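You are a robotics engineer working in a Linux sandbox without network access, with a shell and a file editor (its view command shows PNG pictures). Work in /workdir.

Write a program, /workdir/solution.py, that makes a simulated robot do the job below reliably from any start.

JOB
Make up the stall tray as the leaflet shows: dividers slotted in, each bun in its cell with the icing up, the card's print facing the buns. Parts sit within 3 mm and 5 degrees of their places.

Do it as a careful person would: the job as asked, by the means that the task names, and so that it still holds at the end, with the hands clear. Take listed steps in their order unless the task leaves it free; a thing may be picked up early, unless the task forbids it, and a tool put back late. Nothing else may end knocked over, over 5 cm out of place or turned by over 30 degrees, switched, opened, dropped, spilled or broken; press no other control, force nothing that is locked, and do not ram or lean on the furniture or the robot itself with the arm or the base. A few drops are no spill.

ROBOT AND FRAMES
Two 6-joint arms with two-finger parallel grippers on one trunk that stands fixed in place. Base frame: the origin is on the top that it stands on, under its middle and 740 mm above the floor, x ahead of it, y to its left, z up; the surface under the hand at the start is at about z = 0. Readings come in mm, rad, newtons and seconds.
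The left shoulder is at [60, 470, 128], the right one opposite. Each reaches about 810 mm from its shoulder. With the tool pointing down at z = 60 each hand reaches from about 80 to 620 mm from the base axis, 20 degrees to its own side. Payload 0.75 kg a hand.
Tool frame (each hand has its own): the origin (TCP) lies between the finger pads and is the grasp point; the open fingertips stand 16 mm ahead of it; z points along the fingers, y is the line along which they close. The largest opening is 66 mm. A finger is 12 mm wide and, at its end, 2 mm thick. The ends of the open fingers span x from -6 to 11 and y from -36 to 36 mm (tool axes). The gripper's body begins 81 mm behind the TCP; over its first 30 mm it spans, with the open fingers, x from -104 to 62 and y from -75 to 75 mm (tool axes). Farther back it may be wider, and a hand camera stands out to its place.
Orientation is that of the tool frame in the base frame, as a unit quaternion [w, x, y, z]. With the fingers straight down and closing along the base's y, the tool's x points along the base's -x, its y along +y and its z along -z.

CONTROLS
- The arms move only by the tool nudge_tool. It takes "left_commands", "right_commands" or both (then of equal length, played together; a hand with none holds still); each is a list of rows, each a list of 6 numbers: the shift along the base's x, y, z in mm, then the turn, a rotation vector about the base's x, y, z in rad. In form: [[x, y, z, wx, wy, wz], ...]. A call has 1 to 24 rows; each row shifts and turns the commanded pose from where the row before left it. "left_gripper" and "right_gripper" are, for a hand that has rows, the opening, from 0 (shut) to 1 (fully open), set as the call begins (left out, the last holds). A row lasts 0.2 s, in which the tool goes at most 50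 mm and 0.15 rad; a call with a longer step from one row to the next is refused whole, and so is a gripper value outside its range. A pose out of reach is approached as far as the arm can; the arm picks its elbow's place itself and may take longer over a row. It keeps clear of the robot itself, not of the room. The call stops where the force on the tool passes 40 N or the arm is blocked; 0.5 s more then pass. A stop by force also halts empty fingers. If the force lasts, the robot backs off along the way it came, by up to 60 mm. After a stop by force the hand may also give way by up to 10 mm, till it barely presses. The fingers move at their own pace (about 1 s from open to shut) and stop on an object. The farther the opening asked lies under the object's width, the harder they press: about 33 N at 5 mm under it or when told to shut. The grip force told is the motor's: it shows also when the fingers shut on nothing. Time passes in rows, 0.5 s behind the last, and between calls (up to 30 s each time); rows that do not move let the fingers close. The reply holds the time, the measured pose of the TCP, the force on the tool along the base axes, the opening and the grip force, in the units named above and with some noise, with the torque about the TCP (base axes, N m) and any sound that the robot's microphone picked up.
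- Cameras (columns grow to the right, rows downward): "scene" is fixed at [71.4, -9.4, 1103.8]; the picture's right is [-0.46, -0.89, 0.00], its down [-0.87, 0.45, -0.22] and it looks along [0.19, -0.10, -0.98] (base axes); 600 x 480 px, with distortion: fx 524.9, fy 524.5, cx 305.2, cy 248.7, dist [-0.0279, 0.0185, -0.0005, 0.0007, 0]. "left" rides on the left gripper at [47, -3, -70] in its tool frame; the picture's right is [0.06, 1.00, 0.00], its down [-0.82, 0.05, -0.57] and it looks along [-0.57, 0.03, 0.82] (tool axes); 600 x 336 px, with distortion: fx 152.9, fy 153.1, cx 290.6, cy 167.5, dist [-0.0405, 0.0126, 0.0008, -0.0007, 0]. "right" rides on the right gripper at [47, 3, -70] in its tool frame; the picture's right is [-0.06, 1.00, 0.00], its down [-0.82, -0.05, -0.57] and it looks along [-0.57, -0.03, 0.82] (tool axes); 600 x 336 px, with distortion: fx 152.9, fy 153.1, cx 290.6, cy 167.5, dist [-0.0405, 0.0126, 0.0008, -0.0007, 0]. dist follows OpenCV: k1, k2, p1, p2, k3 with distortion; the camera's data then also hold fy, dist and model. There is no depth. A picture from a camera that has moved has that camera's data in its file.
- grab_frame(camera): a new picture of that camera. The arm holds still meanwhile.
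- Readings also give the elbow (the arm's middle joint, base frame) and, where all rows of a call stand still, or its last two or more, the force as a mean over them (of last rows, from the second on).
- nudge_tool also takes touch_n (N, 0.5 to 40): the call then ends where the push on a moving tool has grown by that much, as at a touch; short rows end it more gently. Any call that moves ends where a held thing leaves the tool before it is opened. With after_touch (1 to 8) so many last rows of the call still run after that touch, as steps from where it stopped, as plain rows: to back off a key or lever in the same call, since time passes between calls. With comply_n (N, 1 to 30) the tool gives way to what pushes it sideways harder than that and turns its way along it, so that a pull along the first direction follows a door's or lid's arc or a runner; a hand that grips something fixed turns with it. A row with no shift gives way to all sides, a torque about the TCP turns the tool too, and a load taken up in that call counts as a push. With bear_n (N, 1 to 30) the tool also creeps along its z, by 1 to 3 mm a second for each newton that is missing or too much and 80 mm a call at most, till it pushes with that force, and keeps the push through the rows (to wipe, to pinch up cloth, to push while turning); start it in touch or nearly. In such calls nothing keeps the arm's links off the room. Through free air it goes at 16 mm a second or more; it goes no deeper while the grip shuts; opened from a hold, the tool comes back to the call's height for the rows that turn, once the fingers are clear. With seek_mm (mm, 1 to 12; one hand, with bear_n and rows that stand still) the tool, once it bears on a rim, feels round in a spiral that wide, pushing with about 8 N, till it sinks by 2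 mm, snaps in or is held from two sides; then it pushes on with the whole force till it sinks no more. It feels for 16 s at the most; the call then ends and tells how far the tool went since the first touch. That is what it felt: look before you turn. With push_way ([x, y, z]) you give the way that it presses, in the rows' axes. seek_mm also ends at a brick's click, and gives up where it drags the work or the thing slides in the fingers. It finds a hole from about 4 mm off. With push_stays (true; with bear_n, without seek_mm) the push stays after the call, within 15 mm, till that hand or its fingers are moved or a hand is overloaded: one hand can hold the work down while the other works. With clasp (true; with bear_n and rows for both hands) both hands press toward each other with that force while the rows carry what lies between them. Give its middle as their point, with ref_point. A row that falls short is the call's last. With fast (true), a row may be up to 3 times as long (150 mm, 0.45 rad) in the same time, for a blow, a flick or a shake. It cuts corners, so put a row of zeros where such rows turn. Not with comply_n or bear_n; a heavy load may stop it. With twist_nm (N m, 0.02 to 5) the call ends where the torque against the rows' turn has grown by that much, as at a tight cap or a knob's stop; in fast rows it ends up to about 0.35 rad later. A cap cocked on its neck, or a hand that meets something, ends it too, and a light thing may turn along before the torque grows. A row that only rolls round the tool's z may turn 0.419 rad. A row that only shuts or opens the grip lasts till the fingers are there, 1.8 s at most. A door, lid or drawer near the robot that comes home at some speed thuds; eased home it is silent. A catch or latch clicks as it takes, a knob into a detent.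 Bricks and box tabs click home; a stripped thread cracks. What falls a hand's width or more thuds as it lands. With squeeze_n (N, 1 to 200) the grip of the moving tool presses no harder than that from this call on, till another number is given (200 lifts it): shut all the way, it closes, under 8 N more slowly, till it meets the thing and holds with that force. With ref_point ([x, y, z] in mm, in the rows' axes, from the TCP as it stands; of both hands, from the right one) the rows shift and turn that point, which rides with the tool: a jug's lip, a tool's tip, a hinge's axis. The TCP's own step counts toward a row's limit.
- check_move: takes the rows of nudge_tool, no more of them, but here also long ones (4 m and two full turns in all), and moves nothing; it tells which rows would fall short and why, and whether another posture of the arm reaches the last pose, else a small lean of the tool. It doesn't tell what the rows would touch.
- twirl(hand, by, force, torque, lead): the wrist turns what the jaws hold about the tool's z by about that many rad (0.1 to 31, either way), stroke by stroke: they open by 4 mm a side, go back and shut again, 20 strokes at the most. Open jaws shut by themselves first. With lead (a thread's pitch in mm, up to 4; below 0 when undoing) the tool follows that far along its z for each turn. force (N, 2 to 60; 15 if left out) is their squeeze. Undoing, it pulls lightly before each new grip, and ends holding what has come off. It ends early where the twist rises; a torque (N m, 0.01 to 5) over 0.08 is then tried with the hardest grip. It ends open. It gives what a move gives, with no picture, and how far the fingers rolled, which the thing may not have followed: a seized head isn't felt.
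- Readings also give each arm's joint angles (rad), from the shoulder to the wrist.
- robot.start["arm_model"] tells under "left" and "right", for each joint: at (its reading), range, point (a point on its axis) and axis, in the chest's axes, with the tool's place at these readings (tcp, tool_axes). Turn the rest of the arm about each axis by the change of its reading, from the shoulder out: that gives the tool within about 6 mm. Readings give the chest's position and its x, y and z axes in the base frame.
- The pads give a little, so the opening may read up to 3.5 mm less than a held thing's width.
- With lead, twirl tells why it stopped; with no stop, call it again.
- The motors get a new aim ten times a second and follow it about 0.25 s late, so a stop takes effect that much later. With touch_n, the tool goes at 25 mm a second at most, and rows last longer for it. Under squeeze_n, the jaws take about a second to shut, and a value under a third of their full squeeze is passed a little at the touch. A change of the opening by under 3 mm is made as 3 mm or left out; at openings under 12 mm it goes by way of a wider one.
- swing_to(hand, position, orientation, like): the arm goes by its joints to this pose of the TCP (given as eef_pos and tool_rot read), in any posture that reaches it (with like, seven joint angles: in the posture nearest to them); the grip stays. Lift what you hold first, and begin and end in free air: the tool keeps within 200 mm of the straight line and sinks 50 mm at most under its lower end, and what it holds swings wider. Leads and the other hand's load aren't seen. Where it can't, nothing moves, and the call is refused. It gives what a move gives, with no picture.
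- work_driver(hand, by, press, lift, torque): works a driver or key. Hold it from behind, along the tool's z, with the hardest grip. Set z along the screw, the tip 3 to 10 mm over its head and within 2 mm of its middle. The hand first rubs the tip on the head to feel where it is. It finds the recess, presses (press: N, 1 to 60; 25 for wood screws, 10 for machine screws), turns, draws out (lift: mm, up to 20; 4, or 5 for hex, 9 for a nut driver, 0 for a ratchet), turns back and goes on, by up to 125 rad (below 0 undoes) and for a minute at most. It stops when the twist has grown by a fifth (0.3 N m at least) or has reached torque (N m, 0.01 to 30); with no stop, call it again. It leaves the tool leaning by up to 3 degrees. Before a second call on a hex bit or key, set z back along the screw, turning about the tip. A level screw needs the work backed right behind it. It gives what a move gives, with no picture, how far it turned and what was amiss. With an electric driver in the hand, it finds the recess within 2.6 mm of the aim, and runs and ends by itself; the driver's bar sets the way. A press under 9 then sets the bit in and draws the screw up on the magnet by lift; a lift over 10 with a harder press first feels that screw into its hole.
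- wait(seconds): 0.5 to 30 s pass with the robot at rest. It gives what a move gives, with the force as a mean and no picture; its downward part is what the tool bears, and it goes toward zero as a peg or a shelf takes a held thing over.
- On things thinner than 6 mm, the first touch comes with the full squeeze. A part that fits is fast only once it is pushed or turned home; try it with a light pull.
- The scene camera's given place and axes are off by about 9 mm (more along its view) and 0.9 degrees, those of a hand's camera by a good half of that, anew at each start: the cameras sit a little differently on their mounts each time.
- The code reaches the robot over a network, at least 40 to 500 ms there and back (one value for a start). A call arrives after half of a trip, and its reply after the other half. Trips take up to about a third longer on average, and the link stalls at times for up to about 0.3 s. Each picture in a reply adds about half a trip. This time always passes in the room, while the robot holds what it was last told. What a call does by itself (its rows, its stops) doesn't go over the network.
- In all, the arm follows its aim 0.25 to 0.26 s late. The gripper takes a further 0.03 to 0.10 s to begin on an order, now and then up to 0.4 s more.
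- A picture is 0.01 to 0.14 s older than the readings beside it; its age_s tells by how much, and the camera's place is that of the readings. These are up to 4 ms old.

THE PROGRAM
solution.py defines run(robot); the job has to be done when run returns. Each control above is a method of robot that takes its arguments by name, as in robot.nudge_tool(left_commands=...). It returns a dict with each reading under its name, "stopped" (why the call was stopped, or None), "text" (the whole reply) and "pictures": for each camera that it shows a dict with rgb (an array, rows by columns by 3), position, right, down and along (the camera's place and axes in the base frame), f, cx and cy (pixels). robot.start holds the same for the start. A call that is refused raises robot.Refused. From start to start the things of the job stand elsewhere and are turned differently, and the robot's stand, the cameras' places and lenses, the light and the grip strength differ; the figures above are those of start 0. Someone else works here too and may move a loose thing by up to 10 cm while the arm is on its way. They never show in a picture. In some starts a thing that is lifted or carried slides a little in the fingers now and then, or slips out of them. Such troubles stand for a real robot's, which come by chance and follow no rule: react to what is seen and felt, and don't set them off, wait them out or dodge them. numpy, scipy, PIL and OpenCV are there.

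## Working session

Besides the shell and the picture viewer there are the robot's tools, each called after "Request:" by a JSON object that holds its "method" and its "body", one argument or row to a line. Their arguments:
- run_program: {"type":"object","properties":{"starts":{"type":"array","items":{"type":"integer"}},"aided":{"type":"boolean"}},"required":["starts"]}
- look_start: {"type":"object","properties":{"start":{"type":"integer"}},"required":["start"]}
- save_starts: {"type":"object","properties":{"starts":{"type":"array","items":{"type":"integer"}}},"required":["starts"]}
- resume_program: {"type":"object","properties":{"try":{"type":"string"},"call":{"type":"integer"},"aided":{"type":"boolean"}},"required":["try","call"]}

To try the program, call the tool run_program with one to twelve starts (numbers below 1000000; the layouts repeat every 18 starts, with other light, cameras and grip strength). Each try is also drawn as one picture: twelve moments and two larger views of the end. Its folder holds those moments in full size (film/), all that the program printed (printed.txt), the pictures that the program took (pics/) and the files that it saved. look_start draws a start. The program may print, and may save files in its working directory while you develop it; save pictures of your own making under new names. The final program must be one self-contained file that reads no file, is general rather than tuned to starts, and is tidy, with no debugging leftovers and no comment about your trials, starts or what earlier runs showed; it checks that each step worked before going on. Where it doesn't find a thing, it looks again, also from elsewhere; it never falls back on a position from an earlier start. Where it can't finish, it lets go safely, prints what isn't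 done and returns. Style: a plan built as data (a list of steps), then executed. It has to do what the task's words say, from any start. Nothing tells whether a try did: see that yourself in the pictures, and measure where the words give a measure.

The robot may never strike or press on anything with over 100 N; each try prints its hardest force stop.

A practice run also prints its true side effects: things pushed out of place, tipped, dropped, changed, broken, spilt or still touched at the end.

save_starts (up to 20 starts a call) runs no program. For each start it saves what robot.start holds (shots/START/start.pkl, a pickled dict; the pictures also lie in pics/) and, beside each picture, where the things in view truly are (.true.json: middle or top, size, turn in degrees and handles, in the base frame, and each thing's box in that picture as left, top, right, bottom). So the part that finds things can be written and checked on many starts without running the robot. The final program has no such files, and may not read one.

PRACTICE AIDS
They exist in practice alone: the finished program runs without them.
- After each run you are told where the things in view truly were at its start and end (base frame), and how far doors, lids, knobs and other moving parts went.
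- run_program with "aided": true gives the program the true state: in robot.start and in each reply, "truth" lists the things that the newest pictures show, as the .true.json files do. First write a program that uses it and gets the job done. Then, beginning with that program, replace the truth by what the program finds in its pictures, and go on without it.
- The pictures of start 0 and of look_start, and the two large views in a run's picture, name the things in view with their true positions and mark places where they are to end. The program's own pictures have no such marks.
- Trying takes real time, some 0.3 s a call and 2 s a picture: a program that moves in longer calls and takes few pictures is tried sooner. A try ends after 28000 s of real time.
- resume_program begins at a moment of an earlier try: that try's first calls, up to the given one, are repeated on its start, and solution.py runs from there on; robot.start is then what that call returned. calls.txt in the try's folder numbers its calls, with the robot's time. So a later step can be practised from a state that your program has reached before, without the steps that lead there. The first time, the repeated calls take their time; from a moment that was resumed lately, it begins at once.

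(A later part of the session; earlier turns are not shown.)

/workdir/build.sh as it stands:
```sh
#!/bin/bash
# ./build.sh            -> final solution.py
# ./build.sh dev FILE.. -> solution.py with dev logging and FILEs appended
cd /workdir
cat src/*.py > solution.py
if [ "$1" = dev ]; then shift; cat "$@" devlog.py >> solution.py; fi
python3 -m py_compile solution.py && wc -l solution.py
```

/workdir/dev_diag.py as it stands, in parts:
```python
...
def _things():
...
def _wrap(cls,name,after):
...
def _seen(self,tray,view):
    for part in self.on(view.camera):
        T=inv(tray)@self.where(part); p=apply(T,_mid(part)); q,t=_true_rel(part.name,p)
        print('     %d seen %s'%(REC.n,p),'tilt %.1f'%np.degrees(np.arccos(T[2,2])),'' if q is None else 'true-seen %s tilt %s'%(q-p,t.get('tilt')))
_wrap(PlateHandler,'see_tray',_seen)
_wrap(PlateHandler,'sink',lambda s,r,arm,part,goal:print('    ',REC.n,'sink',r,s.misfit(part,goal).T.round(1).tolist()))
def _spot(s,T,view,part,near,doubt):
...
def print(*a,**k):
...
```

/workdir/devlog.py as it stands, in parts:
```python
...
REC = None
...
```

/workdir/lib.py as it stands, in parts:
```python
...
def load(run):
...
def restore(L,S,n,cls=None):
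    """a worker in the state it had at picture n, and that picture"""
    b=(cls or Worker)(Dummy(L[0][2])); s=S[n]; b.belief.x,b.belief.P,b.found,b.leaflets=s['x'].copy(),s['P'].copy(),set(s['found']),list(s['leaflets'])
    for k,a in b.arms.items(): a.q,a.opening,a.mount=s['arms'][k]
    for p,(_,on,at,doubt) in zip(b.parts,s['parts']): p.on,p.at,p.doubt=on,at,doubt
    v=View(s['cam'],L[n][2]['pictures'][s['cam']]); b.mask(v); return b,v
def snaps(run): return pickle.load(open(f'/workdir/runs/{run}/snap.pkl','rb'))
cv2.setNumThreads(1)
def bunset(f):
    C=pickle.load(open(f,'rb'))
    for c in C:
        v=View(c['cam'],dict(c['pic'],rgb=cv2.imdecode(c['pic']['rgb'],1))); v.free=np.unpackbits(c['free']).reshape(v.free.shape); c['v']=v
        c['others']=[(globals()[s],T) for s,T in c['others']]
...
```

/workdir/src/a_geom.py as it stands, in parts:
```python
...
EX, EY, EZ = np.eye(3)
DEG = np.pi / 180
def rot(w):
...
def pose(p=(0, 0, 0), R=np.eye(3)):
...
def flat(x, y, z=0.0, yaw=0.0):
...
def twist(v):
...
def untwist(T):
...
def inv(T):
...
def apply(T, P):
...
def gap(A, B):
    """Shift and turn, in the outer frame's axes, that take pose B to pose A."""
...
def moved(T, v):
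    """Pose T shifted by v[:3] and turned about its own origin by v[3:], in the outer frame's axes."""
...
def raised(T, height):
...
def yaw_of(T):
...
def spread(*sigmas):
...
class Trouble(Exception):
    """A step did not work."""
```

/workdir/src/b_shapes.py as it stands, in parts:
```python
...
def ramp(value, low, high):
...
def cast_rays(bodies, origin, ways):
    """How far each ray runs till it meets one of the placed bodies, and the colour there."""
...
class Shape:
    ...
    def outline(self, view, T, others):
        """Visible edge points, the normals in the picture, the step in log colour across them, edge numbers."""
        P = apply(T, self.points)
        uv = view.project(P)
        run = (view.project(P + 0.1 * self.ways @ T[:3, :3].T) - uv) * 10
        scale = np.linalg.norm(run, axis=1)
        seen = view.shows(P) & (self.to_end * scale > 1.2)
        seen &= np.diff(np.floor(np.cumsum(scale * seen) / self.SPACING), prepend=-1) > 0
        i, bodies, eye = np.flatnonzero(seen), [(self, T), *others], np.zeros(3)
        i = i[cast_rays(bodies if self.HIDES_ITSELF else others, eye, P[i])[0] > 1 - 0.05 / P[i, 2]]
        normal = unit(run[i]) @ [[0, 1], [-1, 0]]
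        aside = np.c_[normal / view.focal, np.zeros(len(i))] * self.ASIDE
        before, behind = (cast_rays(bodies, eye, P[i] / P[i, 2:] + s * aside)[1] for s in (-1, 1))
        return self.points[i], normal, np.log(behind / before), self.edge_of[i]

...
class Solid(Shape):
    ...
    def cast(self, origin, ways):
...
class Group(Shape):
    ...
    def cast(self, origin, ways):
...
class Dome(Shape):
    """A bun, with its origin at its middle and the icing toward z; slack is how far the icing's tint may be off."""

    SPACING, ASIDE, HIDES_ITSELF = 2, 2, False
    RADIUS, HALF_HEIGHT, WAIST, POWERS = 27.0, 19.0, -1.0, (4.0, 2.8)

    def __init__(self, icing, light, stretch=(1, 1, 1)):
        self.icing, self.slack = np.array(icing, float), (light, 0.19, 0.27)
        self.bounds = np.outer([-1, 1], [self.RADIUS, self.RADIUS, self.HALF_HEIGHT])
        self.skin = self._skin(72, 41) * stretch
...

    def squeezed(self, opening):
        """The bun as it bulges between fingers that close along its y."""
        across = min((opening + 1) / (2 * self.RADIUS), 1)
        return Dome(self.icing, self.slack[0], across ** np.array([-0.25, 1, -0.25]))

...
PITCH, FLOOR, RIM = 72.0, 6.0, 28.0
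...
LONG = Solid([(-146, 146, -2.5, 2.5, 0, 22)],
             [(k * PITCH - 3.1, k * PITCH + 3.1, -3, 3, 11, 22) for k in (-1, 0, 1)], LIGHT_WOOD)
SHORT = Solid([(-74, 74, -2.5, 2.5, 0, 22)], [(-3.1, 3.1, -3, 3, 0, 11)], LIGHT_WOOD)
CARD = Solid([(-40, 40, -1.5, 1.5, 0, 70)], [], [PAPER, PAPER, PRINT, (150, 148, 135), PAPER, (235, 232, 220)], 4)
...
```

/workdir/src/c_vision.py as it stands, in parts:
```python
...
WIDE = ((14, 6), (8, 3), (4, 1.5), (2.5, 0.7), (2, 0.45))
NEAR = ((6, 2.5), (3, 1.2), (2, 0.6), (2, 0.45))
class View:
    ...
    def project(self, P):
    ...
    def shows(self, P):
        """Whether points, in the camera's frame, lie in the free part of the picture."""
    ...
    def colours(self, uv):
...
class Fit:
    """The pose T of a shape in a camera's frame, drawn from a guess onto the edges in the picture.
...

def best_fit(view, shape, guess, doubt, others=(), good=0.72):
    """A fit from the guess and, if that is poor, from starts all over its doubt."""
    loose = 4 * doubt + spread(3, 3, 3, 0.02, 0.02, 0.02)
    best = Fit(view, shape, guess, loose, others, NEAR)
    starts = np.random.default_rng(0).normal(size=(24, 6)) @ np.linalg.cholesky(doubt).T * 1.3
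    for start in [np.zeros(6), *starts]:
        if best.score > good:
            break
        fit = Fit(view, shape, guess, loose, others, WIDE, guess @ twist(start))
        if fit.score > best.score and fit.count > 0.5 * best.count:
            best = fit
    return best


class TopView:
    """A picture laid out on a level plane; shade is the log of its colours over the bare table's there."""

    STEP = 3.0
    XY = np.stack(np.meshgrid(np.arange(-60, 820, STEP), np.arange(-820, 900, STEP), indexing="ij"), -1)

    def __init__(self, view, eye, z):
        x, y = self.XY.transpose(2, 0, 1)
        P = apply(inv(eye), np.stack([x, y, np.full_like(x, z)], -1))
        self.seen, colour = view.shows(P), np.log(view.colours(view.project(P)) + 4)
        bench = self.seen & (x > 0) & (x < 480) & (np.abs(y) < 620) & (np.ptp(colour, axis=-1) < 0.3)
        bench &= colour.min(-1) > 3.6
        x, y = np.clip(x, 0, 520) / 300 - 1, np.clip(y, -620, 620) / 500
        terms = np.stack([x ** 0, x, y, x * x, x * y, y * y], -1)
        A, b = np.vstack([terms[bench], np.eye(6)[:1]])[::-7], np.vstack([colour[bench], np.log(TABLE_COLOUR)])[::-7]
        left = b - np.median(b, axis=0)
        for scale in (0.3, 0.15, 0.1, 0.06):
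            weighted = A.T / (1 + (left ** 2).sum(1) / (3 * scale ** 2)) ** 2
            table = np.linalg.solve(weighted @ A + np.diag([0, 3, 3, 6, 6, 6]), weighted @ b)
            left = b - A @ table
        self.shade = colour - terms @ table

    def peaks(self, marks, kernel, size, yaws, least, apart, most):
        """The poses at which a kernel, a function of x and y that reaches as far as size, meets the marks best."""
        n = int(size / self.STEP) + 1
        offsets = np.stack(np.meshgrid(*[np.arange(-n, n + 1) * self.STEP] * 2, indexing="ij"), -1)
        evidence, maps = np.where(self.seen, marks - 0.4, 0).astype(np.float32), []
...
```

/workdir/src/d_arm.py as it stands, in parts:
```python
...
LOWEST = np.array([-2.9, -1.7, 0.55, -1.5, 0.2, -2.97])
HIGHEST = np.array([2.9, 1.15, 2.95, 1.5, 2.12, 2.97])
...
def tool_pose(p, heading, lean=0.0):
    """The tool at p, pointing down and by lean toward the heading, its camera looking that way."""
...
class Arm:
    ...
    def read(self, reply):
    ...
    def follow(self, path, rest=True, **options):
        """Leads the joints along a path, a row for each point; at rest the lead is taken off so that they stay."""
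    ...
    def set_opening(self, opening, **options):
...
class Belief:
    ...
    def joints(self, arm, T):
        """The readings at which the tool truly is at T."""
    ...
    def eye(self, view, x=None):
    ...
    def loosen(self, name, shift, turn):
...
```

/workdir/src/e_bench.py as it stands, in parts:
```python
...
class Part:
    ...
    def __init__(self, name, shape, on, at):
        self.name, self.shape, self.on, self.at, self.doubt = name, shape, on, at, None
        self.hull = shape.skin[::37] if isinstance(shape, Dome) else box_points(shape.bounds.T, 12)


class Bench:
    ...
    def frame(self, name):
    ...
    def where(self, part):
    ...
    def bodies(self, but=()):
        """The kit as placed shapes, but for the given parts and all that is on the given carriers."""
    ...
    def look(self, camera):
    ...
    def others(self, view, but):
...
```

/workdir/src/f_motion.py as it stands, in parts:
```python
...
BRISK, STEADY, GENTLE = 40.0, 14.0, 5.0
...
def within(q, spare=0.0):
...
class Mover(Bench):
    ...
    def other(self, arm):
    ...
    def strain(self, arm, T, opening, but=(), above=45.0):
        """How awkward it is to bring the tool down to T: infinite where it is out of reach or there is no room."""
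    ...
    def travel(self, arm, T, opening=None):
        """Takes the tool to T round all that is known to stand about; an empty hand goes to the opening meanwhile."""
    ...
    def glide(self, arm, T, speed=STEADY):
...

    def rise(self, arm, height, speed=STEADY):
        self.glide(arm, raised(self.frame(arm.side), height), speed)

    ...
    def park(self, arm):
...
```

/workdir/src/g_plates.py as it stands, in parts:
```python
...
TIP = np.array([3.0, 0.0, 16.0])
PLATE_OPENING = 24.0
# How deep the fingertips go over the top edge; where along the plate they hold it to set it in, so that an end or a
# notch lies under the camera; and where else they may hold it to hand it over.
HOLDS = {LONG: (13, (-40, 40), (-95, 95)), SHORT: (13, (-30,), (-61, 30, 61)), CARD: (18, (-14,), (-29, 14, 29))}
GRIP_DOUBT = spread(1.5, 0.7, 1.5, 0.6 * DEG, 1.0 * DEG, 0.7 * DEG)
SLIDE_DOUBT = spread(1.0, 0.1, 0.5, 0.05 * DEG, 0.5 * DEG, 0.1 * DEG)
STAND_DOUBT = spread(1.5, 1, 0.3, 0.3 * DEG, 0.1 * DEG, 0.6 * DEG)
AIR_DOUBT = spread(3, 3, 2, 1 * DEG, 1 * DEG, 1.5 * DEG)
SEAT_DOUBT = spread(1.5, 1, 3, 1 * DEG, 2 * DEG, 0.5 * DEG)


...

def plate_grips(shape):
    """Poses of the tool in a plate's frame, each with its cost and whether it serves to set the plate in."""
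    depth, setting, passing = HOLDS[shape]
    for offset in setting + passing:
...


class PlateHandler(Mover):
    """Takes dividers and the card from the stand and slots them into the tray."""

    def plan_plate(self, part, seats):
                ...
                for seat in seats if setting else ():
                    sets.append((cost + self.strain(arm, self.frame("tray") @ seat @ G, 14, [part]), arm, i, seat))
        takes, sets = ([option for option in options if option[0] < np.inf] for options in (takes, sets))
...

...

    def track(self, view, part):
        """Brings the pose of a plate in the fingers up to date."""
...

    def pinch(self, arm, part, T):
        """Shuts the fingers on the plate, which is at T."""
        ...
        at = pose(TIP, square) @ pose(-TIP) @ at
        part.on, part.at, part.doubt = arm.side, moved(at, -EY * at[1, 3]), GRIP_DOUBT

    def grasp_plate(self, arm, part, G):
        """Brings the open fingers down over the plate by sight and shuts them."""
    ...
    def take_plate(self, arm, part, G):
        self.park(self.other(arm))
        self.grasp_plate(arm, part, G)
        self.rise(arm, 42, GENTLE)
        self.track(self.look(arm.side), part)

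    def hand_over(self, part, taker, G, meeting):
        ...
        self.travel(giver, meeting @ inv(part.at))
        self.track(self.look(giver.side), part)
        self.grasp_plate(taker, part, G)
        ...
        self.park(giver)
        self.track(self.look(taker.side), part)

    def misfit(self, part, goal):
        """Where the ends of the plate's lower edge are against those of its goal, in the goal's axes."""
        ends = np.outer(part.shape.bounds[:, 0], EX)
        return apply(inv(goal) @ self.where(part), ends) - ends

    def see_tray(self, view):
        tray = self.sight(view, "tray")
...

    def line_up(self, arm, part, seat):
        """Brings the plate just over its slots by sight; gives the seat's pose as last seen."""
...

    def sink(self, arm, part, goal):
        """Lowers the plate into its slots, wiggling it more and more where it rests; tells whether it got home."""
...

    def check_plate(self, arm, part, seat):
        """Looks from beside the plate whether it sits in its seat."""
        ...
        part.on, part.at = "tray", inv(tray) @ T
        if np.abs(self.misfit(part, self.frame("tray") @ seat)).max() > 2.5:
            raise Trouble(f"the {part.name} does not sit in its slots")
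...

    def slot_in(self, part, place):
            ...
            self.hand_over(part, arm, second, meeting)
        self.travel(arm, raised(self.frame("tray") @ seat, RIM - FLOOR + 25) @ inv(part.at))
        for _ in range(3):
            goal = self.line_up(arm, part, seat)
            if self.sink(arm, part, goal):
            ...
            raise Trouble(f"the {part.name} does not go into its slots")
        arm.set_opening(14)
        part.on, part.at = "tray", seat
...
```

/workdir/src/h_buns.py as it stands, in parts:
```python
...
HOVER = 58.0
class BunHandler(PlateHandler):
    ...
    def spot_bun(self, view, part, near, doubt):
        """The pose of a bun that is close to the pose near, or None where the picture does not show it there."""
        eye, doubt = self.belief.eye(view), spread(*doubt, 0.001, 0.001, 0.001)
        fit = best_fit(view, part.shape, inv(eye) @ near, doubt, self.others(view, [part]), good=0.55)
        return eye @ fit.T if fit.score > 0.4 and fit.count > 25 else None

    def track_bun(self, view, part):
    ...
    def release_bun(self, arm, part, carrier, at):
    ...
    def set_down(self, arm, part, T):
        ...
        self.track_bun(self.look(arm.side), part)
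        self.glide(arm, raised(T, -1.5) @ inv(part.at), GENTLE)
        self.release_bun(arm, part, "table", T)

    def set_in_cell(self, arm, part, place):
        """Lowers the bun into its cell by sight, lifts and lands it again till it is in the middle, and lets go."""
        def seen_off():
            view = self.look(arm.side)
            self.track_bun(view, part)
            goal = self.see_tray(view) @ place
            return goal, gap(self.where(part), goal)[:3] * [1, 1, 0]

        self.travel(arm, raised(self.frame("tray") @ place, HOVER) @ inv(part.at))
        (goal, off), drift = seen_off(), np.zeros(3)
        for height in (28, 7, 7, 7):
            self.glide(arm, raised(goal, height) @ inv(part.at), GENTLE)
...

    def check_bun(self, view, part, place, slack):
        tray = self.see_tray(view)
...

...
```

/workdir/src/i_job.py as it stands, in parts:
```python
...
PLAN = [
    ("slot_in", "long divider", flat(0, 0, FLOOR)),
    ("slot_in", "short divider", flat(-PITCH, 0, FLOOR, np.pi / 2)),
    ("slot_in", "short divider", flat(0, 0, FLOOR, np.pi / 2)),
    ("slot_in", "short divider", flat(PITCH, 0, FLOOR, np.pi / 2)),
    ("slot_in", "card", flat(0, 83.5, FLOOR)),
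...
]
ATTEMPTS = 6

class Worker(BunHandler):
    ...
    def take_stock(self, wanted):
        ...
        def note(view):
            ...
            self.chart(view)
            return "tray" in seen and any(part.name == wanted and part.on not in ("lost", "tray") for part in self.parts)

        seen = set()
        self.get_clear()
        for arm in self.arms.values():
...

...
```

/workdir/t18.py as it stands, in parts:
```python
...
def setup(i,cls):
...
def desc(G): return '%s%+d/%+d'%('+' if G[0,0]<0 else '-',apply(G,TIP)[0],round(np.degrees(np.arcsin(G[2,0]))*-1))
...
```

```bash
cd /workdir && python3 - <<'E'
s=open('src/b_shapes.py').read()
s=s.replace('''RADIUS, HALF_HEIGHT, WAIST, POWERS = 27.0, 19.0, -1.0, (4.0, 2.8)''','''RADIUS, HALF_HEIGHT, WAIST, POWERS = 27.8, 19.0, -4.0, (3.0, 2.6)''')
s=s.replace('np.array([-0.25, 1, -0.25])','np.array([-0.15, 1, -0.1])')
s=s.replace('''        """Visible edge points, the normals in the picture, the step in log colour across them, edge numbers."""''','''        """Visible edge points, the normals in the picture, the step in log colour across them, edge numbers.

        others are the placed bodies round about; with None for them, a step of any kind will do."""''')
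s=s.replace('''[(self, T), *others], np.zeros(3)
        i = i[cast_rays(bodies if self.HIDES_ITSELF else others, eye, P[i])[0] > 1 - 0.05 / P[i, 2]]''','''[(self, T), *(others or ())], np.zeros(3)
        i = i[cast_rays(bodies if self.HIDES_ITSELF else bodies[1:], eye, P[i])[0] > 1 - 0.05 / P[i, 2]]''')
s=s.replace('''return self.points[i], normal, np.log(behind / before), self.edge_of[i]''','''return self.points[i], normal, np.log(behind / before) * (others is not None), self.edge_of[i]''')
open('src/b_shapes.py','w').write(s)

s=open('src/c_vision.py').read()
old=s[s.index('def best_fit'):s.index('class TopView')]
new='''def best_fit(view, shape, guess, doubt, others=(), good=0.72):
    """A fit from the guess and, if that is not good, from starts all over its doubt till a fair one comes again."""
    loose = 4 * doubt + spread(3, 3, 3, 0.02, 0.02, 0.02)
    best, again = Fit(view, shape, guess, loose, others, NEAR), 0
    starts = np.random.default_rng(0).normal(size=(24, 6)) @ np.linalg.cholesky(doubt).T * 1.3
    for start in [np.zeros(6), *starts]:
        if best.score > good - 0.05 * again:
            break
        fit = Fit(view, shape, guess, loose, others, WIDE, guess @ twist(start))
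        same = np.linalg.norm(gap(fit.T, best.T)[:3]) < 1.5
        if fit.score > best.score and fit.count > 0.5 * best.count:
            best, again = fit, again * same
        again += same
    return best


class Strip:
    """A plate between the fingers, which their camera sees edge on: its corners show as steps along a thin strip."""

    STEP = 0.1 * DEG
    RAYS = np.arange(-850, 850) * STEP
    SEARCH = (((12, 8, 14 * DEG), (49, 17, 57), 4.0), ((1.5, 2, 1.2 * DEG), (31, 21, 25), 1.7))

    def __init__(self, view, shape, T):
        self.eye = inv(T)[:3, 3] * [1, 0, 1]
        self.corners = np.array([a for a, b in shape.edges if abs(a[1] - b[1]) > 1]) * [1, 0, 1]
        self.open = shape.cast(self.eye, self.corners - self.eye)[0] > 0.995
        ways = np.c_[np.sin(self.RAYS), 0 * self.RAYS, -np.cos(self.RAYS)]
        depth = shape.cast(self.eye, ways)[0]
        hit = np.isfinite(depth)
        P = self.eye + ways * np.interp(self.RAYS, self.RAYS[hit], depth[hit])[:, None]
        P = apply(T, P + np.array([-0.4, 0, 0.4])[:, None, None] * shape.bounds[1, 1] * EY)
        shown, colour = view.shows(P[1]), np.log(view.colours(view.project(P)).mean(0) + 12)
        tint = colour @ [[-1, 1], [2, -1], [-1, 0]]
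        like = ramp(np.linalg.norm(tint - np.median(tint[hit], axis=0), axis=1), 0.2, 0.1)
        before, after = (np.roll(ndimage.uniform_filter1d(like, 11), shift) for shift in (11, -11))
        sharp, broad = (ndimage.gaussian_filter1d(colour, sigma, axis=0, order=1) for sigma in (2, 10))
        size = np.linalg.norm(sharp - broad, axis=1)
        steps = ramp(size, 0.008, 0.05) * (size == ndimage.maximum_filter1d(size, 7)) * shown
        self.marks = steps * [150 * after * (1.3 - before), 150 * before * (1.3 - after),
                              20 + 40 * np.minimum(before, after)]

    def merit(self, moves, pad, blur):
        """The log odds of moves of the plate in its own plane: along x and z, and a turn about the pad."""
        first, last, inner = np.log1p(blur * ndimage.gaussian_filter1d(self.marks, blur))
        x, _, z = (self.corners - pad).T[:, :, None]
        cos, sin = np.cos(moves[:, 2]), np.sin(moves[:, 2])
        angle = np.arctan2(cos * x + sin * z + moves[:, 0] + pad[0] - self.eye[0],
                           sin * x - cos * z - moves[:, 1] - pad[2] + self.eye[2])
        ray = np.clip(np.round((angle - self.RAYS[0]) / self.STEP).astype(int), 0, len(self.RAYS) - 1)
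        low, high, ray = ray.min(0), ray.max(0), ray[self.open]
        return first[low] + last[high] + (inner[ray] * (ray > low + 8) * (ray < high - 8)).sum(0)

    def slide(self, pad, doubt):
        """How the plate has most likely slid and turned; mostly that is within the doubt, at times far more."""
        best = np.zeros(3)
        for reach, counts, blur in self.SEARCH:
            ticks = map(np.linspace, np.negative(reach), reach, counts)
            moves = best + np.stack(np.meshgrid(*ticks), -1).reshape(-1, 3)
            best = moves[np.argmax(self.merit(moves, pad, blur) - 1.5 * np.log1p(((moves / doubt) ** 2).sum(1) / 2))]
        return pose(pad + (best[0], 0, best[1]), rot(EY * best[2])) @ pose(-pad)


'''
s=s.replace(old,new); open('src/c_vision.py','w').write(s)

s=open('src/e_bench.py').read()
s=s.replace("self.name, self.shape, self.on, self.at, self.doubt = name, shape, on, at, None","self.name, self.shape, self.on, self.at, self.gripped_at = name, shape, on, at, None")
open('src/e_bench.py','w').write(s)

s=open('src/f_motion.py').read()
s=s.replace('''    def rise(self''','''    def settle(self, arm, T, point, slack):
        """Glides to T again and again till a point of the tool is within the slack, sideways and in height."""
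        for _ in range(6):
            off = apply(self.frame(arm.side), point) - apply(T, point)
            if np.hypot(*off[:2]) < slack[0] and abs(off[2]) < slack[1]:
                break
            self.glide(arm, T, GENTLE)

    def rise(self''')
open('src/f_motion.py','w').write(s)

s=open('src/g_plates.py').read()
s=s.replace('SHORT: (13, (-30,), (-61, 30, 61))','SHORT: (13, (-42,), (-62, 42, 62))')
s=s.replace('''GRIP_DOUBT = spread(1.5, 0.7, 1.5, 0.6 * DEG, 1.0 * DEG, 0.7 * DEG)
SLIDE_DOUBT = spread(1.0, 0.1, 0.5, 0.05 * DEG, 0.5 * DEG, 0.1 * DEG)
''','''CARRIED, JOLTED = np.array([[1.0, 1.2, 0.7 * DEG], [1.5, 2.0, 3 * DEG]])
PINCH_DOUBT = spread(0.01, 0.5, 0.01, 0.5 * DEG, 0.01 * DEG, 0.6 * DEG)
''')
s=s.replace("SEAT_DOUBT = spread(1.5, 1, 3, 1 * DEG, 2 * DEG, 0.5 * DEG)\n",'''SEAT_DOUBT = spread(1, 0.4, 3, 0.5 * DEG, 2 * DEG, 0.3 * DEG)
# A stance is a plate's pose against its seat: its shift toward the end nearer the fingers, how far that end and the
# other are aside, and their heights. The near end goes into its slot first, slides to the slot's end, the far end
# follows, and then both sink. Each stage is a list of stances, with the rows to take to each and how it sways there.
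DEPTH = RIM - FLOOR
POISED = np.array([-2.2, 0, 0, DEPTH + 4, DEPTH + 18])
STAGES = (
    [((-2.2, 0, 0, DEPTH - 7, DEPTH + 8), 16, (0, 1, 0, 0, 0))],
    [((1.8, 0, 0, DEPTH - 7, DEPTH + 4), 7, (0, 0, 0, 0, 0)), ((1.8, 0, 0, DEPTH - 9, DEPTH - 6), 16, (0, 0, 1.3, 0, 0))],
    [((0.3, 0, 0, 6, 6), 10, (1, 0, 0, 0, 0)), ((0, 0, 0, -3, -3), 10, (0.7, 0.4, 0.4, 0, 0))],
)
''')
old=s[s.index('    def track(self'):s.index('    def pinch(')]
new='''    def track(self, view, part, doubt):
        """Brings the pose of a plate in the fingers up to date."""
        arm = self.arms[part.on]
        T = Fit(view, part.shape, inv(arm.mount) @ part.gripped_at, PINCH_DOUBT, None, NEAR[1:]).T
        slide = Strip(view, part.shape, T).slide(apply(inv(part.gripped_at), TIP - 7 * EZ) * [1, 0, 1], doubt)
        T = Fit(view, part.shape, inv(arm.mount) @ part.gripped_at @ slide, PINCH_DOUBT, None, NEAR[1:]).T
        part.at = arm.mount @ T
        if np.linalg.norm(untwist(slide) / [2.5, 1, 3, 1, 1.5 * DEG, 1]) > 1:
            part.gripped_at = part.gripped_at @ slide

'''
s=s.replace(old,new)
s=s.replace("part.on, part.at, part.doubt = arm.side, moved(at, -EY * at[1, 3]), GRIP_DOUBT","part.on = arm.side\n        part.at = part.gripped_at = moved(at, -EY * at[1, 3])")
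s=s.replace('''        self.park(self.other(arm))
        self.grasp_plate(arm, part, G)
        self.rise(arm, 42, GENTLE)
        self.track(self.look(arm.side), part)''','''        doubt = CARRIED if part.on == "stand" else JOLTED
        self.park(self.other(arm))
        self.grasp_plate(arm, part, G)
        self.rise(arm, 42, GENTLE)
        self.track(self.look(arm.side), part, doubt)''')
s=s.replace("self.track(self.look(giver.side), part)","self.track(self.look(giver.side), part, CARRIED)").replace("self.track(self.look(taker.side), part)","self.track(self.look(taker.side), part, JOLTED)")
old=s[s.index('    def misfit('):s.index('    def see_tray')]
new='''    def stance(self, part, goal):
        way = int(np.sign(inv(part.at)[0, 3]))
        ends = np.outer([way, -way], part.shape.bounds[1] * EX)
        near, far = apply(inv(goal) @ self.where(part), ends) - ends
        return np.array([way * (near[0] + far[0]) / 2, near[1], far[1], near[2], far[2]])

'''
s=s.replace(old,new)
s=s.replace('''def plate_grips(shape):''','''def tool_for(shape, G, stance):
    """The pose of the tool, in a seat's frame, that gives a plate held in the grip G a stance."""
    along, near_y, far_y, near_z, far_z = stance
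    way, length = np.sign(G[0, 3]), 2 * shape.bounds[1, 0]
    return twist([way * along, (near_y + far_y) / 2, (near_z + far_z) / 2,
                  0, way * (far_z - near_z) / length, way * (near_y - far_y) / length]) @ G


def plate_grips(shape):''')
s=s.replace('''                    sets.append((cost + self.strain(arm, self.frame("tray") @ seat @ G, 14, [part]), arm, i, seat))''','''                    goal = self.frame("tray") @ seat
                    if within(self.belief.joints(arm, goal @ tool_for(part.shape, G, POISED))):
                        sets.append((cost + self.strain(arm, goal @ G, 14, [part]), arm, i, seat))''')
old=s[s.index('    def line_up('):s.index('    def check_plate')]
new='''    def sway(self, arm, part, goal, stage, size):
        """Leads the plate through a stage, swaying by that size so that it finds its slots."""
        stances = [self.stance(part, goal)]
        for stance, rows, sway in stage:
            t = np.arange(1, rows + 1)
            swing = size * np.sin(0.9 * t) * np.minimum((rows - t) / 3, 1)
            stances += list(stances[-1] + np.outer(np.minimum(1.3 * t / rows, 1), stance - stances[-1])
                            + np.outer(swing, sway))
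        poses = [goal @ tool_for(part.shape, inv(part.at), stance) for stance in stances[1:]]
        arm.follow(np.array([self.belief.joints(arm, T) for T in poses]))
        self.belief.loosen("tray", 2, 0.5 * DEG)

    def lower(self, arm, part, seat):
        """Works the plate into its slots, choosing each stage by what the hand's camera shows."""
        tries = np.zeros(len(STAGES))
        for _ in range(12):
            view = self.look(arm.side)
            self.track(view, part, JOLTED if tries.any() else CARRIED)
            goal = self.see_tray(view) @ seat
            along, aside, _, near, far = self.stance(part, goal)
            if tries[2] and max(near, far) < 5.5:
                return
            stage = 0 if near > DEPTH - 3.5 or abs(aside) > 2.5 or along < -5 else 1 if far > DEPTH - 3 else 2
            if tries[stage] == 3:
                break
            if stage == 0:
                poised = goal @ tool_for(part.shape, inv(part.at), POISED)
                if near > DEPTH + 9:
                    self.glide(arm, poised, GENTLE)
                    continue
                end = apply(part.at, np.sign(inv(part.at)[0, 3]) * part.shape.bounds[1] * EX)
                self.settle(arm, poised, end, (0.9, 3))
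            tries[stage] += 1
            self.sway(arm, part, goal, STAGES[stage], 0.2 + 0.7 * tries[stage])
        raise Trouble(f"the {part.name} does not go into its slots")

'''
s=s.replace(old,new)
s=s.replace('''        if np.abs(self.misfit(part, self.frame("tray") @ seat)).max() > 2.5:''','''        ends = np.outer(part.shape.bounds[:, 0], EX)
        if np.any(np.abs(apply(inv(seat) @ part.at, ends) - ends) > (3, 2.5, 5)):''')
old=s[s.index('        for _ in range(3):\n            goal = self.line_up'):s.index('        arm.set_opening(14)')]
s=s.replace(old,'        self.lower(arm, part, seat)\n').replace("RIM - FLOOR + 25","DEPTH + 25")
open('src/g_plates.py','w').write(s)

s=open('src/h_buns.py').read()
s=s.replace('''        eye, doubt = self.belief.eye(view), spread(*doubt, 0.001, 0.001, 0.001)
        fit = best_fit(view, part.shape, inv(eye) @ near, doubt, self.others(view, [part]), good=0.55)''','''        eye, doubt = self.belief.eye(view), spread(*doubt, 0.001, 0.001, 0.001)
        shape = part.shape.squeezed(self.arms[part.on].opening) if part.on in self.arms else part.shape
        fit = best_fit(view, shape, inv(eye) @ near, doubt, self.others(view, [part]), good=0.55)''')
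old=s[s.index('    def set_in_cell'):s.index('    def check_bun')]
new='''    def set_in_cell(self, arm, part, place):
        """Lowers the bun into the middle of its cell by sight and lets go."""
        self.travel(arm, raised(self.frame("tray") @ place, HOVER) @ inv(part.at))
        for height, slack in ((12, (3, 4)), (1.5, (0.8, 1.5)), (1.5, (0.8, 1.5))):
            view = self.look(arm.side)
            self.track_bun(view, part)
            self.settle(arm, raised(self.see_tray(view) @ place, height) @ inv(part.at), part.at[:3, 3], slack)
        self.release_bun(arm, part, "tray", place)
        self.check_bun(self.look(arm.side), part, place, 2.3)

'''
s=s.replace(old,new).replace("raised(T, -1.5) @ inv(part.at)","T @ inv(part.at)")
open('src/h_buns.py','w').write(s)

s=open('src/i_job.py').read()
s=s.replace('''any(part.name == wanted and part.on not in ("lost", "tray") for part in self.parts)''','''any(part.name == wanted and part.on != "lost" and part not in placed
                                          for part in self.parts)''').replace("        seen = set()\n","        seen, placed = set(), [self.chosen[number] for number in self.done]\n").replace("ATTEMPTS = 6","ATTEMPTS = 8")
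open('src/i_job.py','w').write(s)

s=open('dev_diag.py').read()
s=s.replace('''_wrap(PlateHandler,'sink',lambda s,r,arm,part,goal:print('    ',REC.n,'sink',r,s.misfit(part,goal).T.round(1).tolist()))''','''_sw=PlateHandler.sway
def _sway(s,arm,part,goal,stage,size):
    a=s.stance(part,goal); _sw(s,arm,part,goal,stage,size); print('    ',REC.n,'stage',STAGES.index(stage),a.round(1),'->',s.stance(part,goal).round(1))
PlateHandler.sway=_sway
_wrap(PlateHandler,'track',lambda s,r,view,part,doubt:setattr(part,'_d',untwist(inv(part._at0)@part.at)[[0,2,4]]*[1,1,57]))
_wrap(PlateHandler,'pinch',lambda s,r,arm,part,T:setattr(part,'_at0',part.at))
_wrap(Mover,'settle',lambda s,r,arm,T,p,slack:print('    ',REC.n,'settle',(apply(s.frame(arm.side),p)-apply(T,p)).round(1)) if slack[0]<1 else 0)
import sys as _sys, pickle as _pk
_SNAP=open('snaps.pkl','wb')
def _snap(s,v,camera):
    _pk.dump((REC.n,dict(x=s.belief.x,P=s.belief.P,found=s.found,leaflets=s.leaflets,arms={k:(a.q,a.opening,a.mount) for k,a in s.arms.items()},
        parts=[(p.name,p.on,p.at,p.gripped_at) for p in s.parts],cam=camera,caller=_sys._getframe(2).f_code.co_name,truth=_things())),_SNAP); _SNAP.flush()
_wrap(Bench,'look',_snap)''')
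s=s.replace("""'' if q is None else 'true-seen %s tilt %s'%(q-p,t.get('tilt')))""","""'' if q is None else 'true-seen %s tilt %s'%((q-p).round(1),t.get('tilt')),getattr(part,'_d',np.zeros(0)).round(1))""")
open('dev_diag.py','w').write(s)
s=open('lib.py').read()
s=s.replace("p.on,p.at,p.doubt=on,at,doubt","p.on,p.at,p.gripped_at=on,at,doubt")
s=s.replace("def snaps(run): return pickle.load(open(f'/workdir/runs/{run}/snap.pkl','rb'))",'''def snaps(run):
    if os.path.exists(f'/workdir/runs/{run}/snap.pkl'): return pickle.load(open(f'/workdir/runs/{run}/snap.pkl','rb'))
    f=open(f'/workdir/runs/{run}/snaps.pkl','rb'); S={}
    while True:
        try: n,s=pickle.load(f); S[n]=s
        except (EOFError,pickle.UnpicklingError): return S''')
open('lib.py','w').write(s)
E
grep -n "misfit\|line_up\|\.doubt" src/*.py dev_diag.py; ./build.sh dev dev_diag.py; cat t18.py; df -h /workdir | tail -1
```

```text
1738 solution.py
from lib import *
def setup(i,cls):
    b=cls(Dummy(start(i))); th={t['name']:t for t in truth(i)}; tr=th['wooden stall tray']; l=th['long divider']
    b.belief.put('tray',flat(*tr['centre'][:2],0,tr['yaw']*DEG)@flat(0,-8)); b.belief.put('stand',flat(*l['centre'][:2],0,l['yaw']*DEG)@flat(0,-60)); b.found={'tray','stand'}
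    lf=th.get('leaflet'); foot={6:(556,-165),9:(500,-72),10:(523,-235)}.get(i) or (lf['centre'][0]-96,lf['centre'][1])
    b.leaflets=[flat(*foot)@LEAFLET_LEAN]
    for t in truth(i):
        if t['name'] in BUNS:
            p=next(p for p in b.on('lost') if p.name==t['name']); p.on,p.at='table',flat(*t['centre'])
    for a in b.arms.values(): a.q=a.inverse(b.aside(a))
    b.to_clutter=np.full(b.charted.shape,200.)
    return b
def desc(G): return '%s%+d/%+d'%('+' if G[0,0]<0 else '-',apply(G,TIP)[0],round(np.degrees(np.arcsin(G[2,0]))*-1))
if __name__=='__main__':
  for i in map(int,sys.argv[1:]):
    b=setup(i,Worker); o=[]; t=time.time()
    for n,(act,name,seat) in enumerate(PLAN):
        part=b.choose(n)
        try:
          if act=='slot_in':
            g,G,s,H,seat,M=b.plan_plate(part,[seat] if part.shape is CARD else[seat,seat@flat(0,0,0,np.pi)])
            o.append(g.side[0]+desc(G)+('' if M is None else '>'+s.side[0]+desc(H)))
          else:
            w=''
            for k in range(3):
                arm,G,here,there,direct=b.plan_bun(part,(b.frame('tray')@seat)[:3,3]); w+=arm.side[0]+desc(G).split('/')[1]+':%.1f,%.1f'%(b.strain(arm,here@G,62,[part],HOVER),b.strain(arm,there@G,62,[part],HOVER))
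                if direct: break
                part.at=there; w+='@%d,%d>'%tuple(there[:2,3])
            o.append(w)
        except Trouble as e: o.append('NONE')
        part.on,part.at='tray',seat
    print(i,'%.0fs'%(time.time()-t),'  '.join(o),flush=True)
/dev/vda        252G  2.2G   80G   3% /
```

```bash
cd /workdir && (python3 t18.py 0 1 2 3 4 5 6 7 8 > o1.txt & python3 t18.py 9 10 11 12 13 14 15 16 17 > o2.txt; wait); cat o1.txt o2.txt | sed -E 's/:[0-9.]+,[0-9.]+//g' | cut -c1-170
```

```text
0 6s l++40/+0  l+-42/+0  l+-42/+0  l+-42/+0  l+-14/+0  r+0  r+0  r-20  r+20  r+0  r+0  r+0  r+10
1 7s l++40/+0  l+-42/+0  l+-42/+0  l+-42/+0  l-+14/+20  r+20  r+0@125,5>l+30  r+0  r+0  r+30  r+20  r+20  r-10
2 6s l++40/+0  l+-42/+0  l+-42/+0  l+-42/+0  l+-14/+10  r+30  l+10  r+10  r+0  r+30  r-10  r+0  r+0
3 7s l++40/+0  l+-42/+0  l+-42/+0  l++62/+0>r+-42/+40  l+-14/+20  r+0@260,5>l+0  r+0@260,5>l+10  r+30  r+10  r+0@125,5>l+0  r+30  r+20  r+0
4 8s l++40/+0  l+-42/+0  l+-42/+0  l+-42/+0  l+-14/+10  r+0@125,5>l+0  r+30  r+20  r+10  r+0@125,5>l+0  l+0  r+10  r+0
5 7s l++40/+0  l+-42/+0  l+-42/+0  l+-42/+0  l+-14/+0  r+10  r+0  r+0  r+0  r+30  r+20  r+10  r+10
6 7s l--95/+0>r++40/-10  r--62/-30>l-+42/+20  l--62/-20>r-+42/+30  l--62/-20>r-+42/+30  l--29/-30>r-+14/+40  r+0  r+0  r+0  r+0  r+0  r+0  r+0  r-20
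7 5s l++40/+0  l+-42/+0  l+-42/+0  l+-42/+0  l+-14/+20  l+0  l+10  r+20  r+10  l+30  r+30  r+10  r+0
8 5s l++40/+0  l+-42/+0  l+-42/+0  l--62/-30>r-+42/+20  l+-14/+30  r+30  r-20  r+10  r+0  r+20  l+0  r+0  r+0
9 6s l++40/+0  l+-42/+0  l--62/-20>r-+42/+30  l++62/+0>r+-42/+40  l+-14/+20  r+20  r+30  r+10  r+0  r+10  r+0  r+0  r+0
10 6s l+-40/+30  l--62/-20>r-+42/+30  l--62/-30>r-+42/+20  l--62/-30>r-+42/+20  l--29/-30>r-+14/+40  r+10  r+0  r+0  r+0  r+0  r+0  r+0  r+0
11 6s l++40/+0  l+-42/+0  l+-42/+0  l-+42/-30  l+-14/+30  l+0  l+10  r+20  r+20  r+0@125,5>l+0  r+30  r+10  r+0
12 7s l++40/+0  l+-42/+0  l+-42/+0  l+-42/+0  l+-14/+10  l+0  r+0@215,5>l+10  r+20  r+10  r+0@215,5>l+0  l+0  r+20  r+0
13 9s l++40/+0  l++62/+0>r+-42/+40  l+-42/+0  l+-42/+0  l+-14/+0  r+0  r+0  r+0@125,5>l+0  l+0  r+10  r+20  r+0@125,5>l+10  r+0@125,5>l+0
14 5s l++40/-10  l+-42/+0  l--62/-20>r-+42/+30  l++62/+0>r+-42/+40  l+-14/+40  r+30  r+30  r+10  r+0  r+30  r+10  r+0  r+0
15 8s l++40/+0  l+-42/+0  l+-42/+0  l+-42/+0  l+-14/+0  l+30  r+30  r+30  r+0@110,5>l+0  r+0  r+10  r+10  r+20
16 8s l++40/+0  l+-42/+0  l+-42/+0  l-+42/-30  l+-14/+10  r+0@125,-10>l+0  r+0@125,-10>l+10  r+20  r+10  r+0@125,5>l+0  r+30  r+10  r+0
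17 6s l++40/+0  l+-42/+0  l+-42/+0  l--62/-20>r-+42/+30  l+-14/+20  r+0@125,5>l+0  r+30  r+10  r+0  r+30  r+20  r+0  r+0
```

```bash
cd /workdir && cat > t29.py <<'E'
from t18 import *
for i,n in ((3,3),(8,3),(13,1),(17,3),(9,2)):
    b=setup(i,Worker); part=b.parts[2]; print(i,'tray',b.frame('tray')[:2,3],yaw_of(b.frame('tray'))/DEG)
    seat=PLAN[n][2]; arm=b.arms['left']; rows=[]
    for S in (seat,seat@flat(0,0,0,np.pi)):
      for cost,G,setting in plate_grips(SHORT):
        if not setting or G[0,0]>0: continue
        goal=b.frame('tray')@S; q=b.belief.joints(arm,goal@tool_for(SHORT,G,POISED)); q2=b.belief.joints(arm,raised(goal@G,45))
        v=max(np.max(np.maximum(LOWEST-x,x-HIGHEST)) for x in (q,q2))
        if v<0.15: print('   ',desc(G),q,'%.2f'%v,b.strain(arm,goal@G,14,[part]))
E
python3 t29.py; python3 -c "
from lib import *
print([np.round(r,2).tolist() for r in start(0)['arm_model']['left']['range']])"
```

```text
3 tray [417.01  55.58] -87.0
    +-42/+10 [-1.07  0.83  0.86  0.25  1.34 -1.17] -0.17 0.934452599959701
    +-42/+20 [-1.13  0.77  1.01  0.44  1.22 -1.31] -0.36 0.38997070570286574
    +-42/+30 [-1.19  0.74  1.13  0.65  1.14 -1.48] -0.41 0.5925252928444963
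    +-42/+40 [-1.24  0.74  1.21  0.87  1.11 -1.67] -0.41 1.8836349312814422
    +-42/-30 [-1.01  0.95  0.67  0.38  1.32  2.02] -0.12 1.171650972517278
8 tray [370.01 -18.58] -93.0
    +-42/+30 [-1.32  0.91  0.8   0.62  1.28 -1.4 ] -0.13 1.432739680980076
    +-42/+40 [-1.37  0.89  0.92  0.82  1.22 -1.57] -0.26 2.083654226377441
13 tray [413.99  34.58] 87.0
    +-42/-30 [-1.04  1.02  0.54  0.36  1.35  2.12] 0.01 1.4969153012150467
    +-42/+10 [-1.1   0.85  0.81  0.24  1.35 -1.09] -0.09 1.2562190656427499
    +-42/+20 [-1.16  0.78  0.99  0.43  1.19 -1.23] -0.32 0.4762527553422103
    +-42/+30 [-1.21  0.74  1.13  0.64  1.09 -1.41] -0.41 0.5770583052577248
    +-42/+40 [-1.26  0.73  1.23  0.88  1.05 -1.62] -0.42 1.8781126833815565
17 tray [377.    12.86] -89.0
    +-42/+10 [-1.17  0.93  0.66  0.25  1.45 -1.21] 0.10 inf
    +-42/+20 [-1.23  0.86  0.84  0.43  1.32 -1.33] -0.17 1.1254648793777837
    +-42/+30 [-1.29  0.83  0.96  0.63  1.24 -1.48] -0.32 0.691339662808994
    +-42/+40 [-1.34  0.83  1.05  0.84  1.21 -1.65] -0.32 1.8645084174348014
9 tray [359.08 -44.11] -82.0
    +-42/+0 [-1.14  0.93  0.65  0.09  1.54 -1.28] 0.07 inf
    +-42/+10 [-1.2   0.86  0.79  0.26  1.43 -1.37] -0.13 1.1277293647660744
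    +-42/+20 [-1.26  0.83  0.89  0.45  1.36 -1.48] -0.25 0.8005670758760896
    +-42/+30 [-1.32  0.83  0.96  0.64  1.33 -1.61] -0.32 0.6161126544360775
    +-42/+40 [-1.37  0.85  1.01  0.82  1.33 -1.74] -0.30 1.8667231895405192
    +-42/-20 [-1.07  1.05  0.43  0.24  1.57  1.94] 0.12 inf
    +-42/-30 [-1.13  0.94  0.69  0.42  1.39  1.82] -0.14 1.2778586389938977
[[-3.05, 3.05], [-1.82, 1.22], [0.0, 0.0], [0.03, 3.11], [-3.05, 3.05], [-1.83, 2.2], [-3.05, 3.05]]
```

```bash
cd /workdir && python3 - <<'E'
s=open('src/g_plates.py').read()
old=s[s.index('# How deep the fingertips'):s.index('CARRIED, JOLTED')]
s=s.replace(old,'''# How deep the fingertips go over the top edge, and where along the plate they may hold it, each with the least lean
# (degrees) at which the camera then sees enough of an end or a notch to set the plate in.
HOLDS = {LONG: (13, {-40: -30, 40: -30, -95: 90, 95: 90}), SHORT: (13, {-30: 10, -60: -30, 30: 90, 60: 90}),
         CARD: (18, {-14: -30, -29: 90, 14: 90, 29: 90})}
''')
old=s[s.index('    depth, setting, passing = HOLDS'):s.index('class PlateHandler')]
s=s.replace(old,'''    depth, offsets = HOLDS[shape]
    for offset, way, lean in itertools.product(offsets, (1, -1), (0, 10, -10, 20, -20, 30, -30, 40)):
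        G = tool_pose((way * offset, 0, shape.bounds[1, 2] - depth), np.arccos(way), lean * DEG) @ pose(-TIP)
        yield abs(lean) / 30 + abs(offset) / shape.bounds[1, 0] * 1.2, G, lean >= offsets[offset]


''')
open('src/g_plates.py','w').write(s)
E
(python3 t18.py 0 1 2 3 4 5 6 7 8 > o1.txt & python3 t18.py 9 10 11 12 13 14 15 16 17 > o2.txt; wait); cat o1.txt o2.txt | sed -E 's/:[0-9.]+,[0-9.]+//g' | awk '{print $1,$2,$3,$4,$5,$6,$7}'; ./build.sh dev dev_diag.py
```

```text
0 6s l++40/+0 l+-30/+10 l+-30/+10 l+-30/+10 l+-14/+0
1 7s l++40/+0 l-+30/+10 l+-30/+10 l+-30/+10 l-+14/+20
2 6s l++40/+0 l+-30/+10 l+-30/+10 l+-30/+10 l+-14/+10
3 8s l++40/+0 l+-30/+10 l+-30/+10 l+-30/+10 l+-14/+20
4 7s l++40/+0 l+-30/+10 l+-30/+10 l+-30/+10 l+-14/+10
5 7s l++40/+0 l+-30/+10 l+-30/+10 l+-30/+10 l+-14/+0
6 6s l--95/+0>r++40/-10 l+-30/+20 l+-30/+20 l+-30/+10 l--29/-30>r-+14/+40
7 5s l++40/+0 l+-30/+10 l+-30/+10 l+-30/+10 l+-14/+20
8 5s l++40/+0 l-+30/+10 l-+30/+10 l+-30/+30 l+-14/+30
9 6s l++40/+0 l+-30/+10 l+-30/+10 l++59/-10>r+-30/+40 l+-14/+20
10 6s l+-40/+30 l--60/-20>r-+30/+30 l--60/-20>r-+30/+30 l--60/-20>r-+30/+30 l--29/-30>r-+14/+40
11 5s l++40/+0 l+-30/+10 l+-30/+10 l+-30/+20 l+-14/+30
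12 7s l++40/+0 l+-30/+10 l+-30/+10 l+-30/+10 l+-14/+10
13 9s l++40/+0 l+-30/+20 l+-30/+10 l+-30/+10 l+-14/+0
14 5s l++40/-10 l+-30/+10 l+-30/+20 l++59/-10>r+-30/+40 l+-14/+40
15 7s l++40/+0 l+-30/+10 l+-30/+10 l+-30/+10 l+-14/+0
16 8s l++40/+0 l+-30/+10 l+-30/+10 l+-30/+10 l+-14/+10
17 6s l++40/+0 l+-30/+10 l+-30/+10 l+-30/+20 l+-14/+20
1737 solution.py
```

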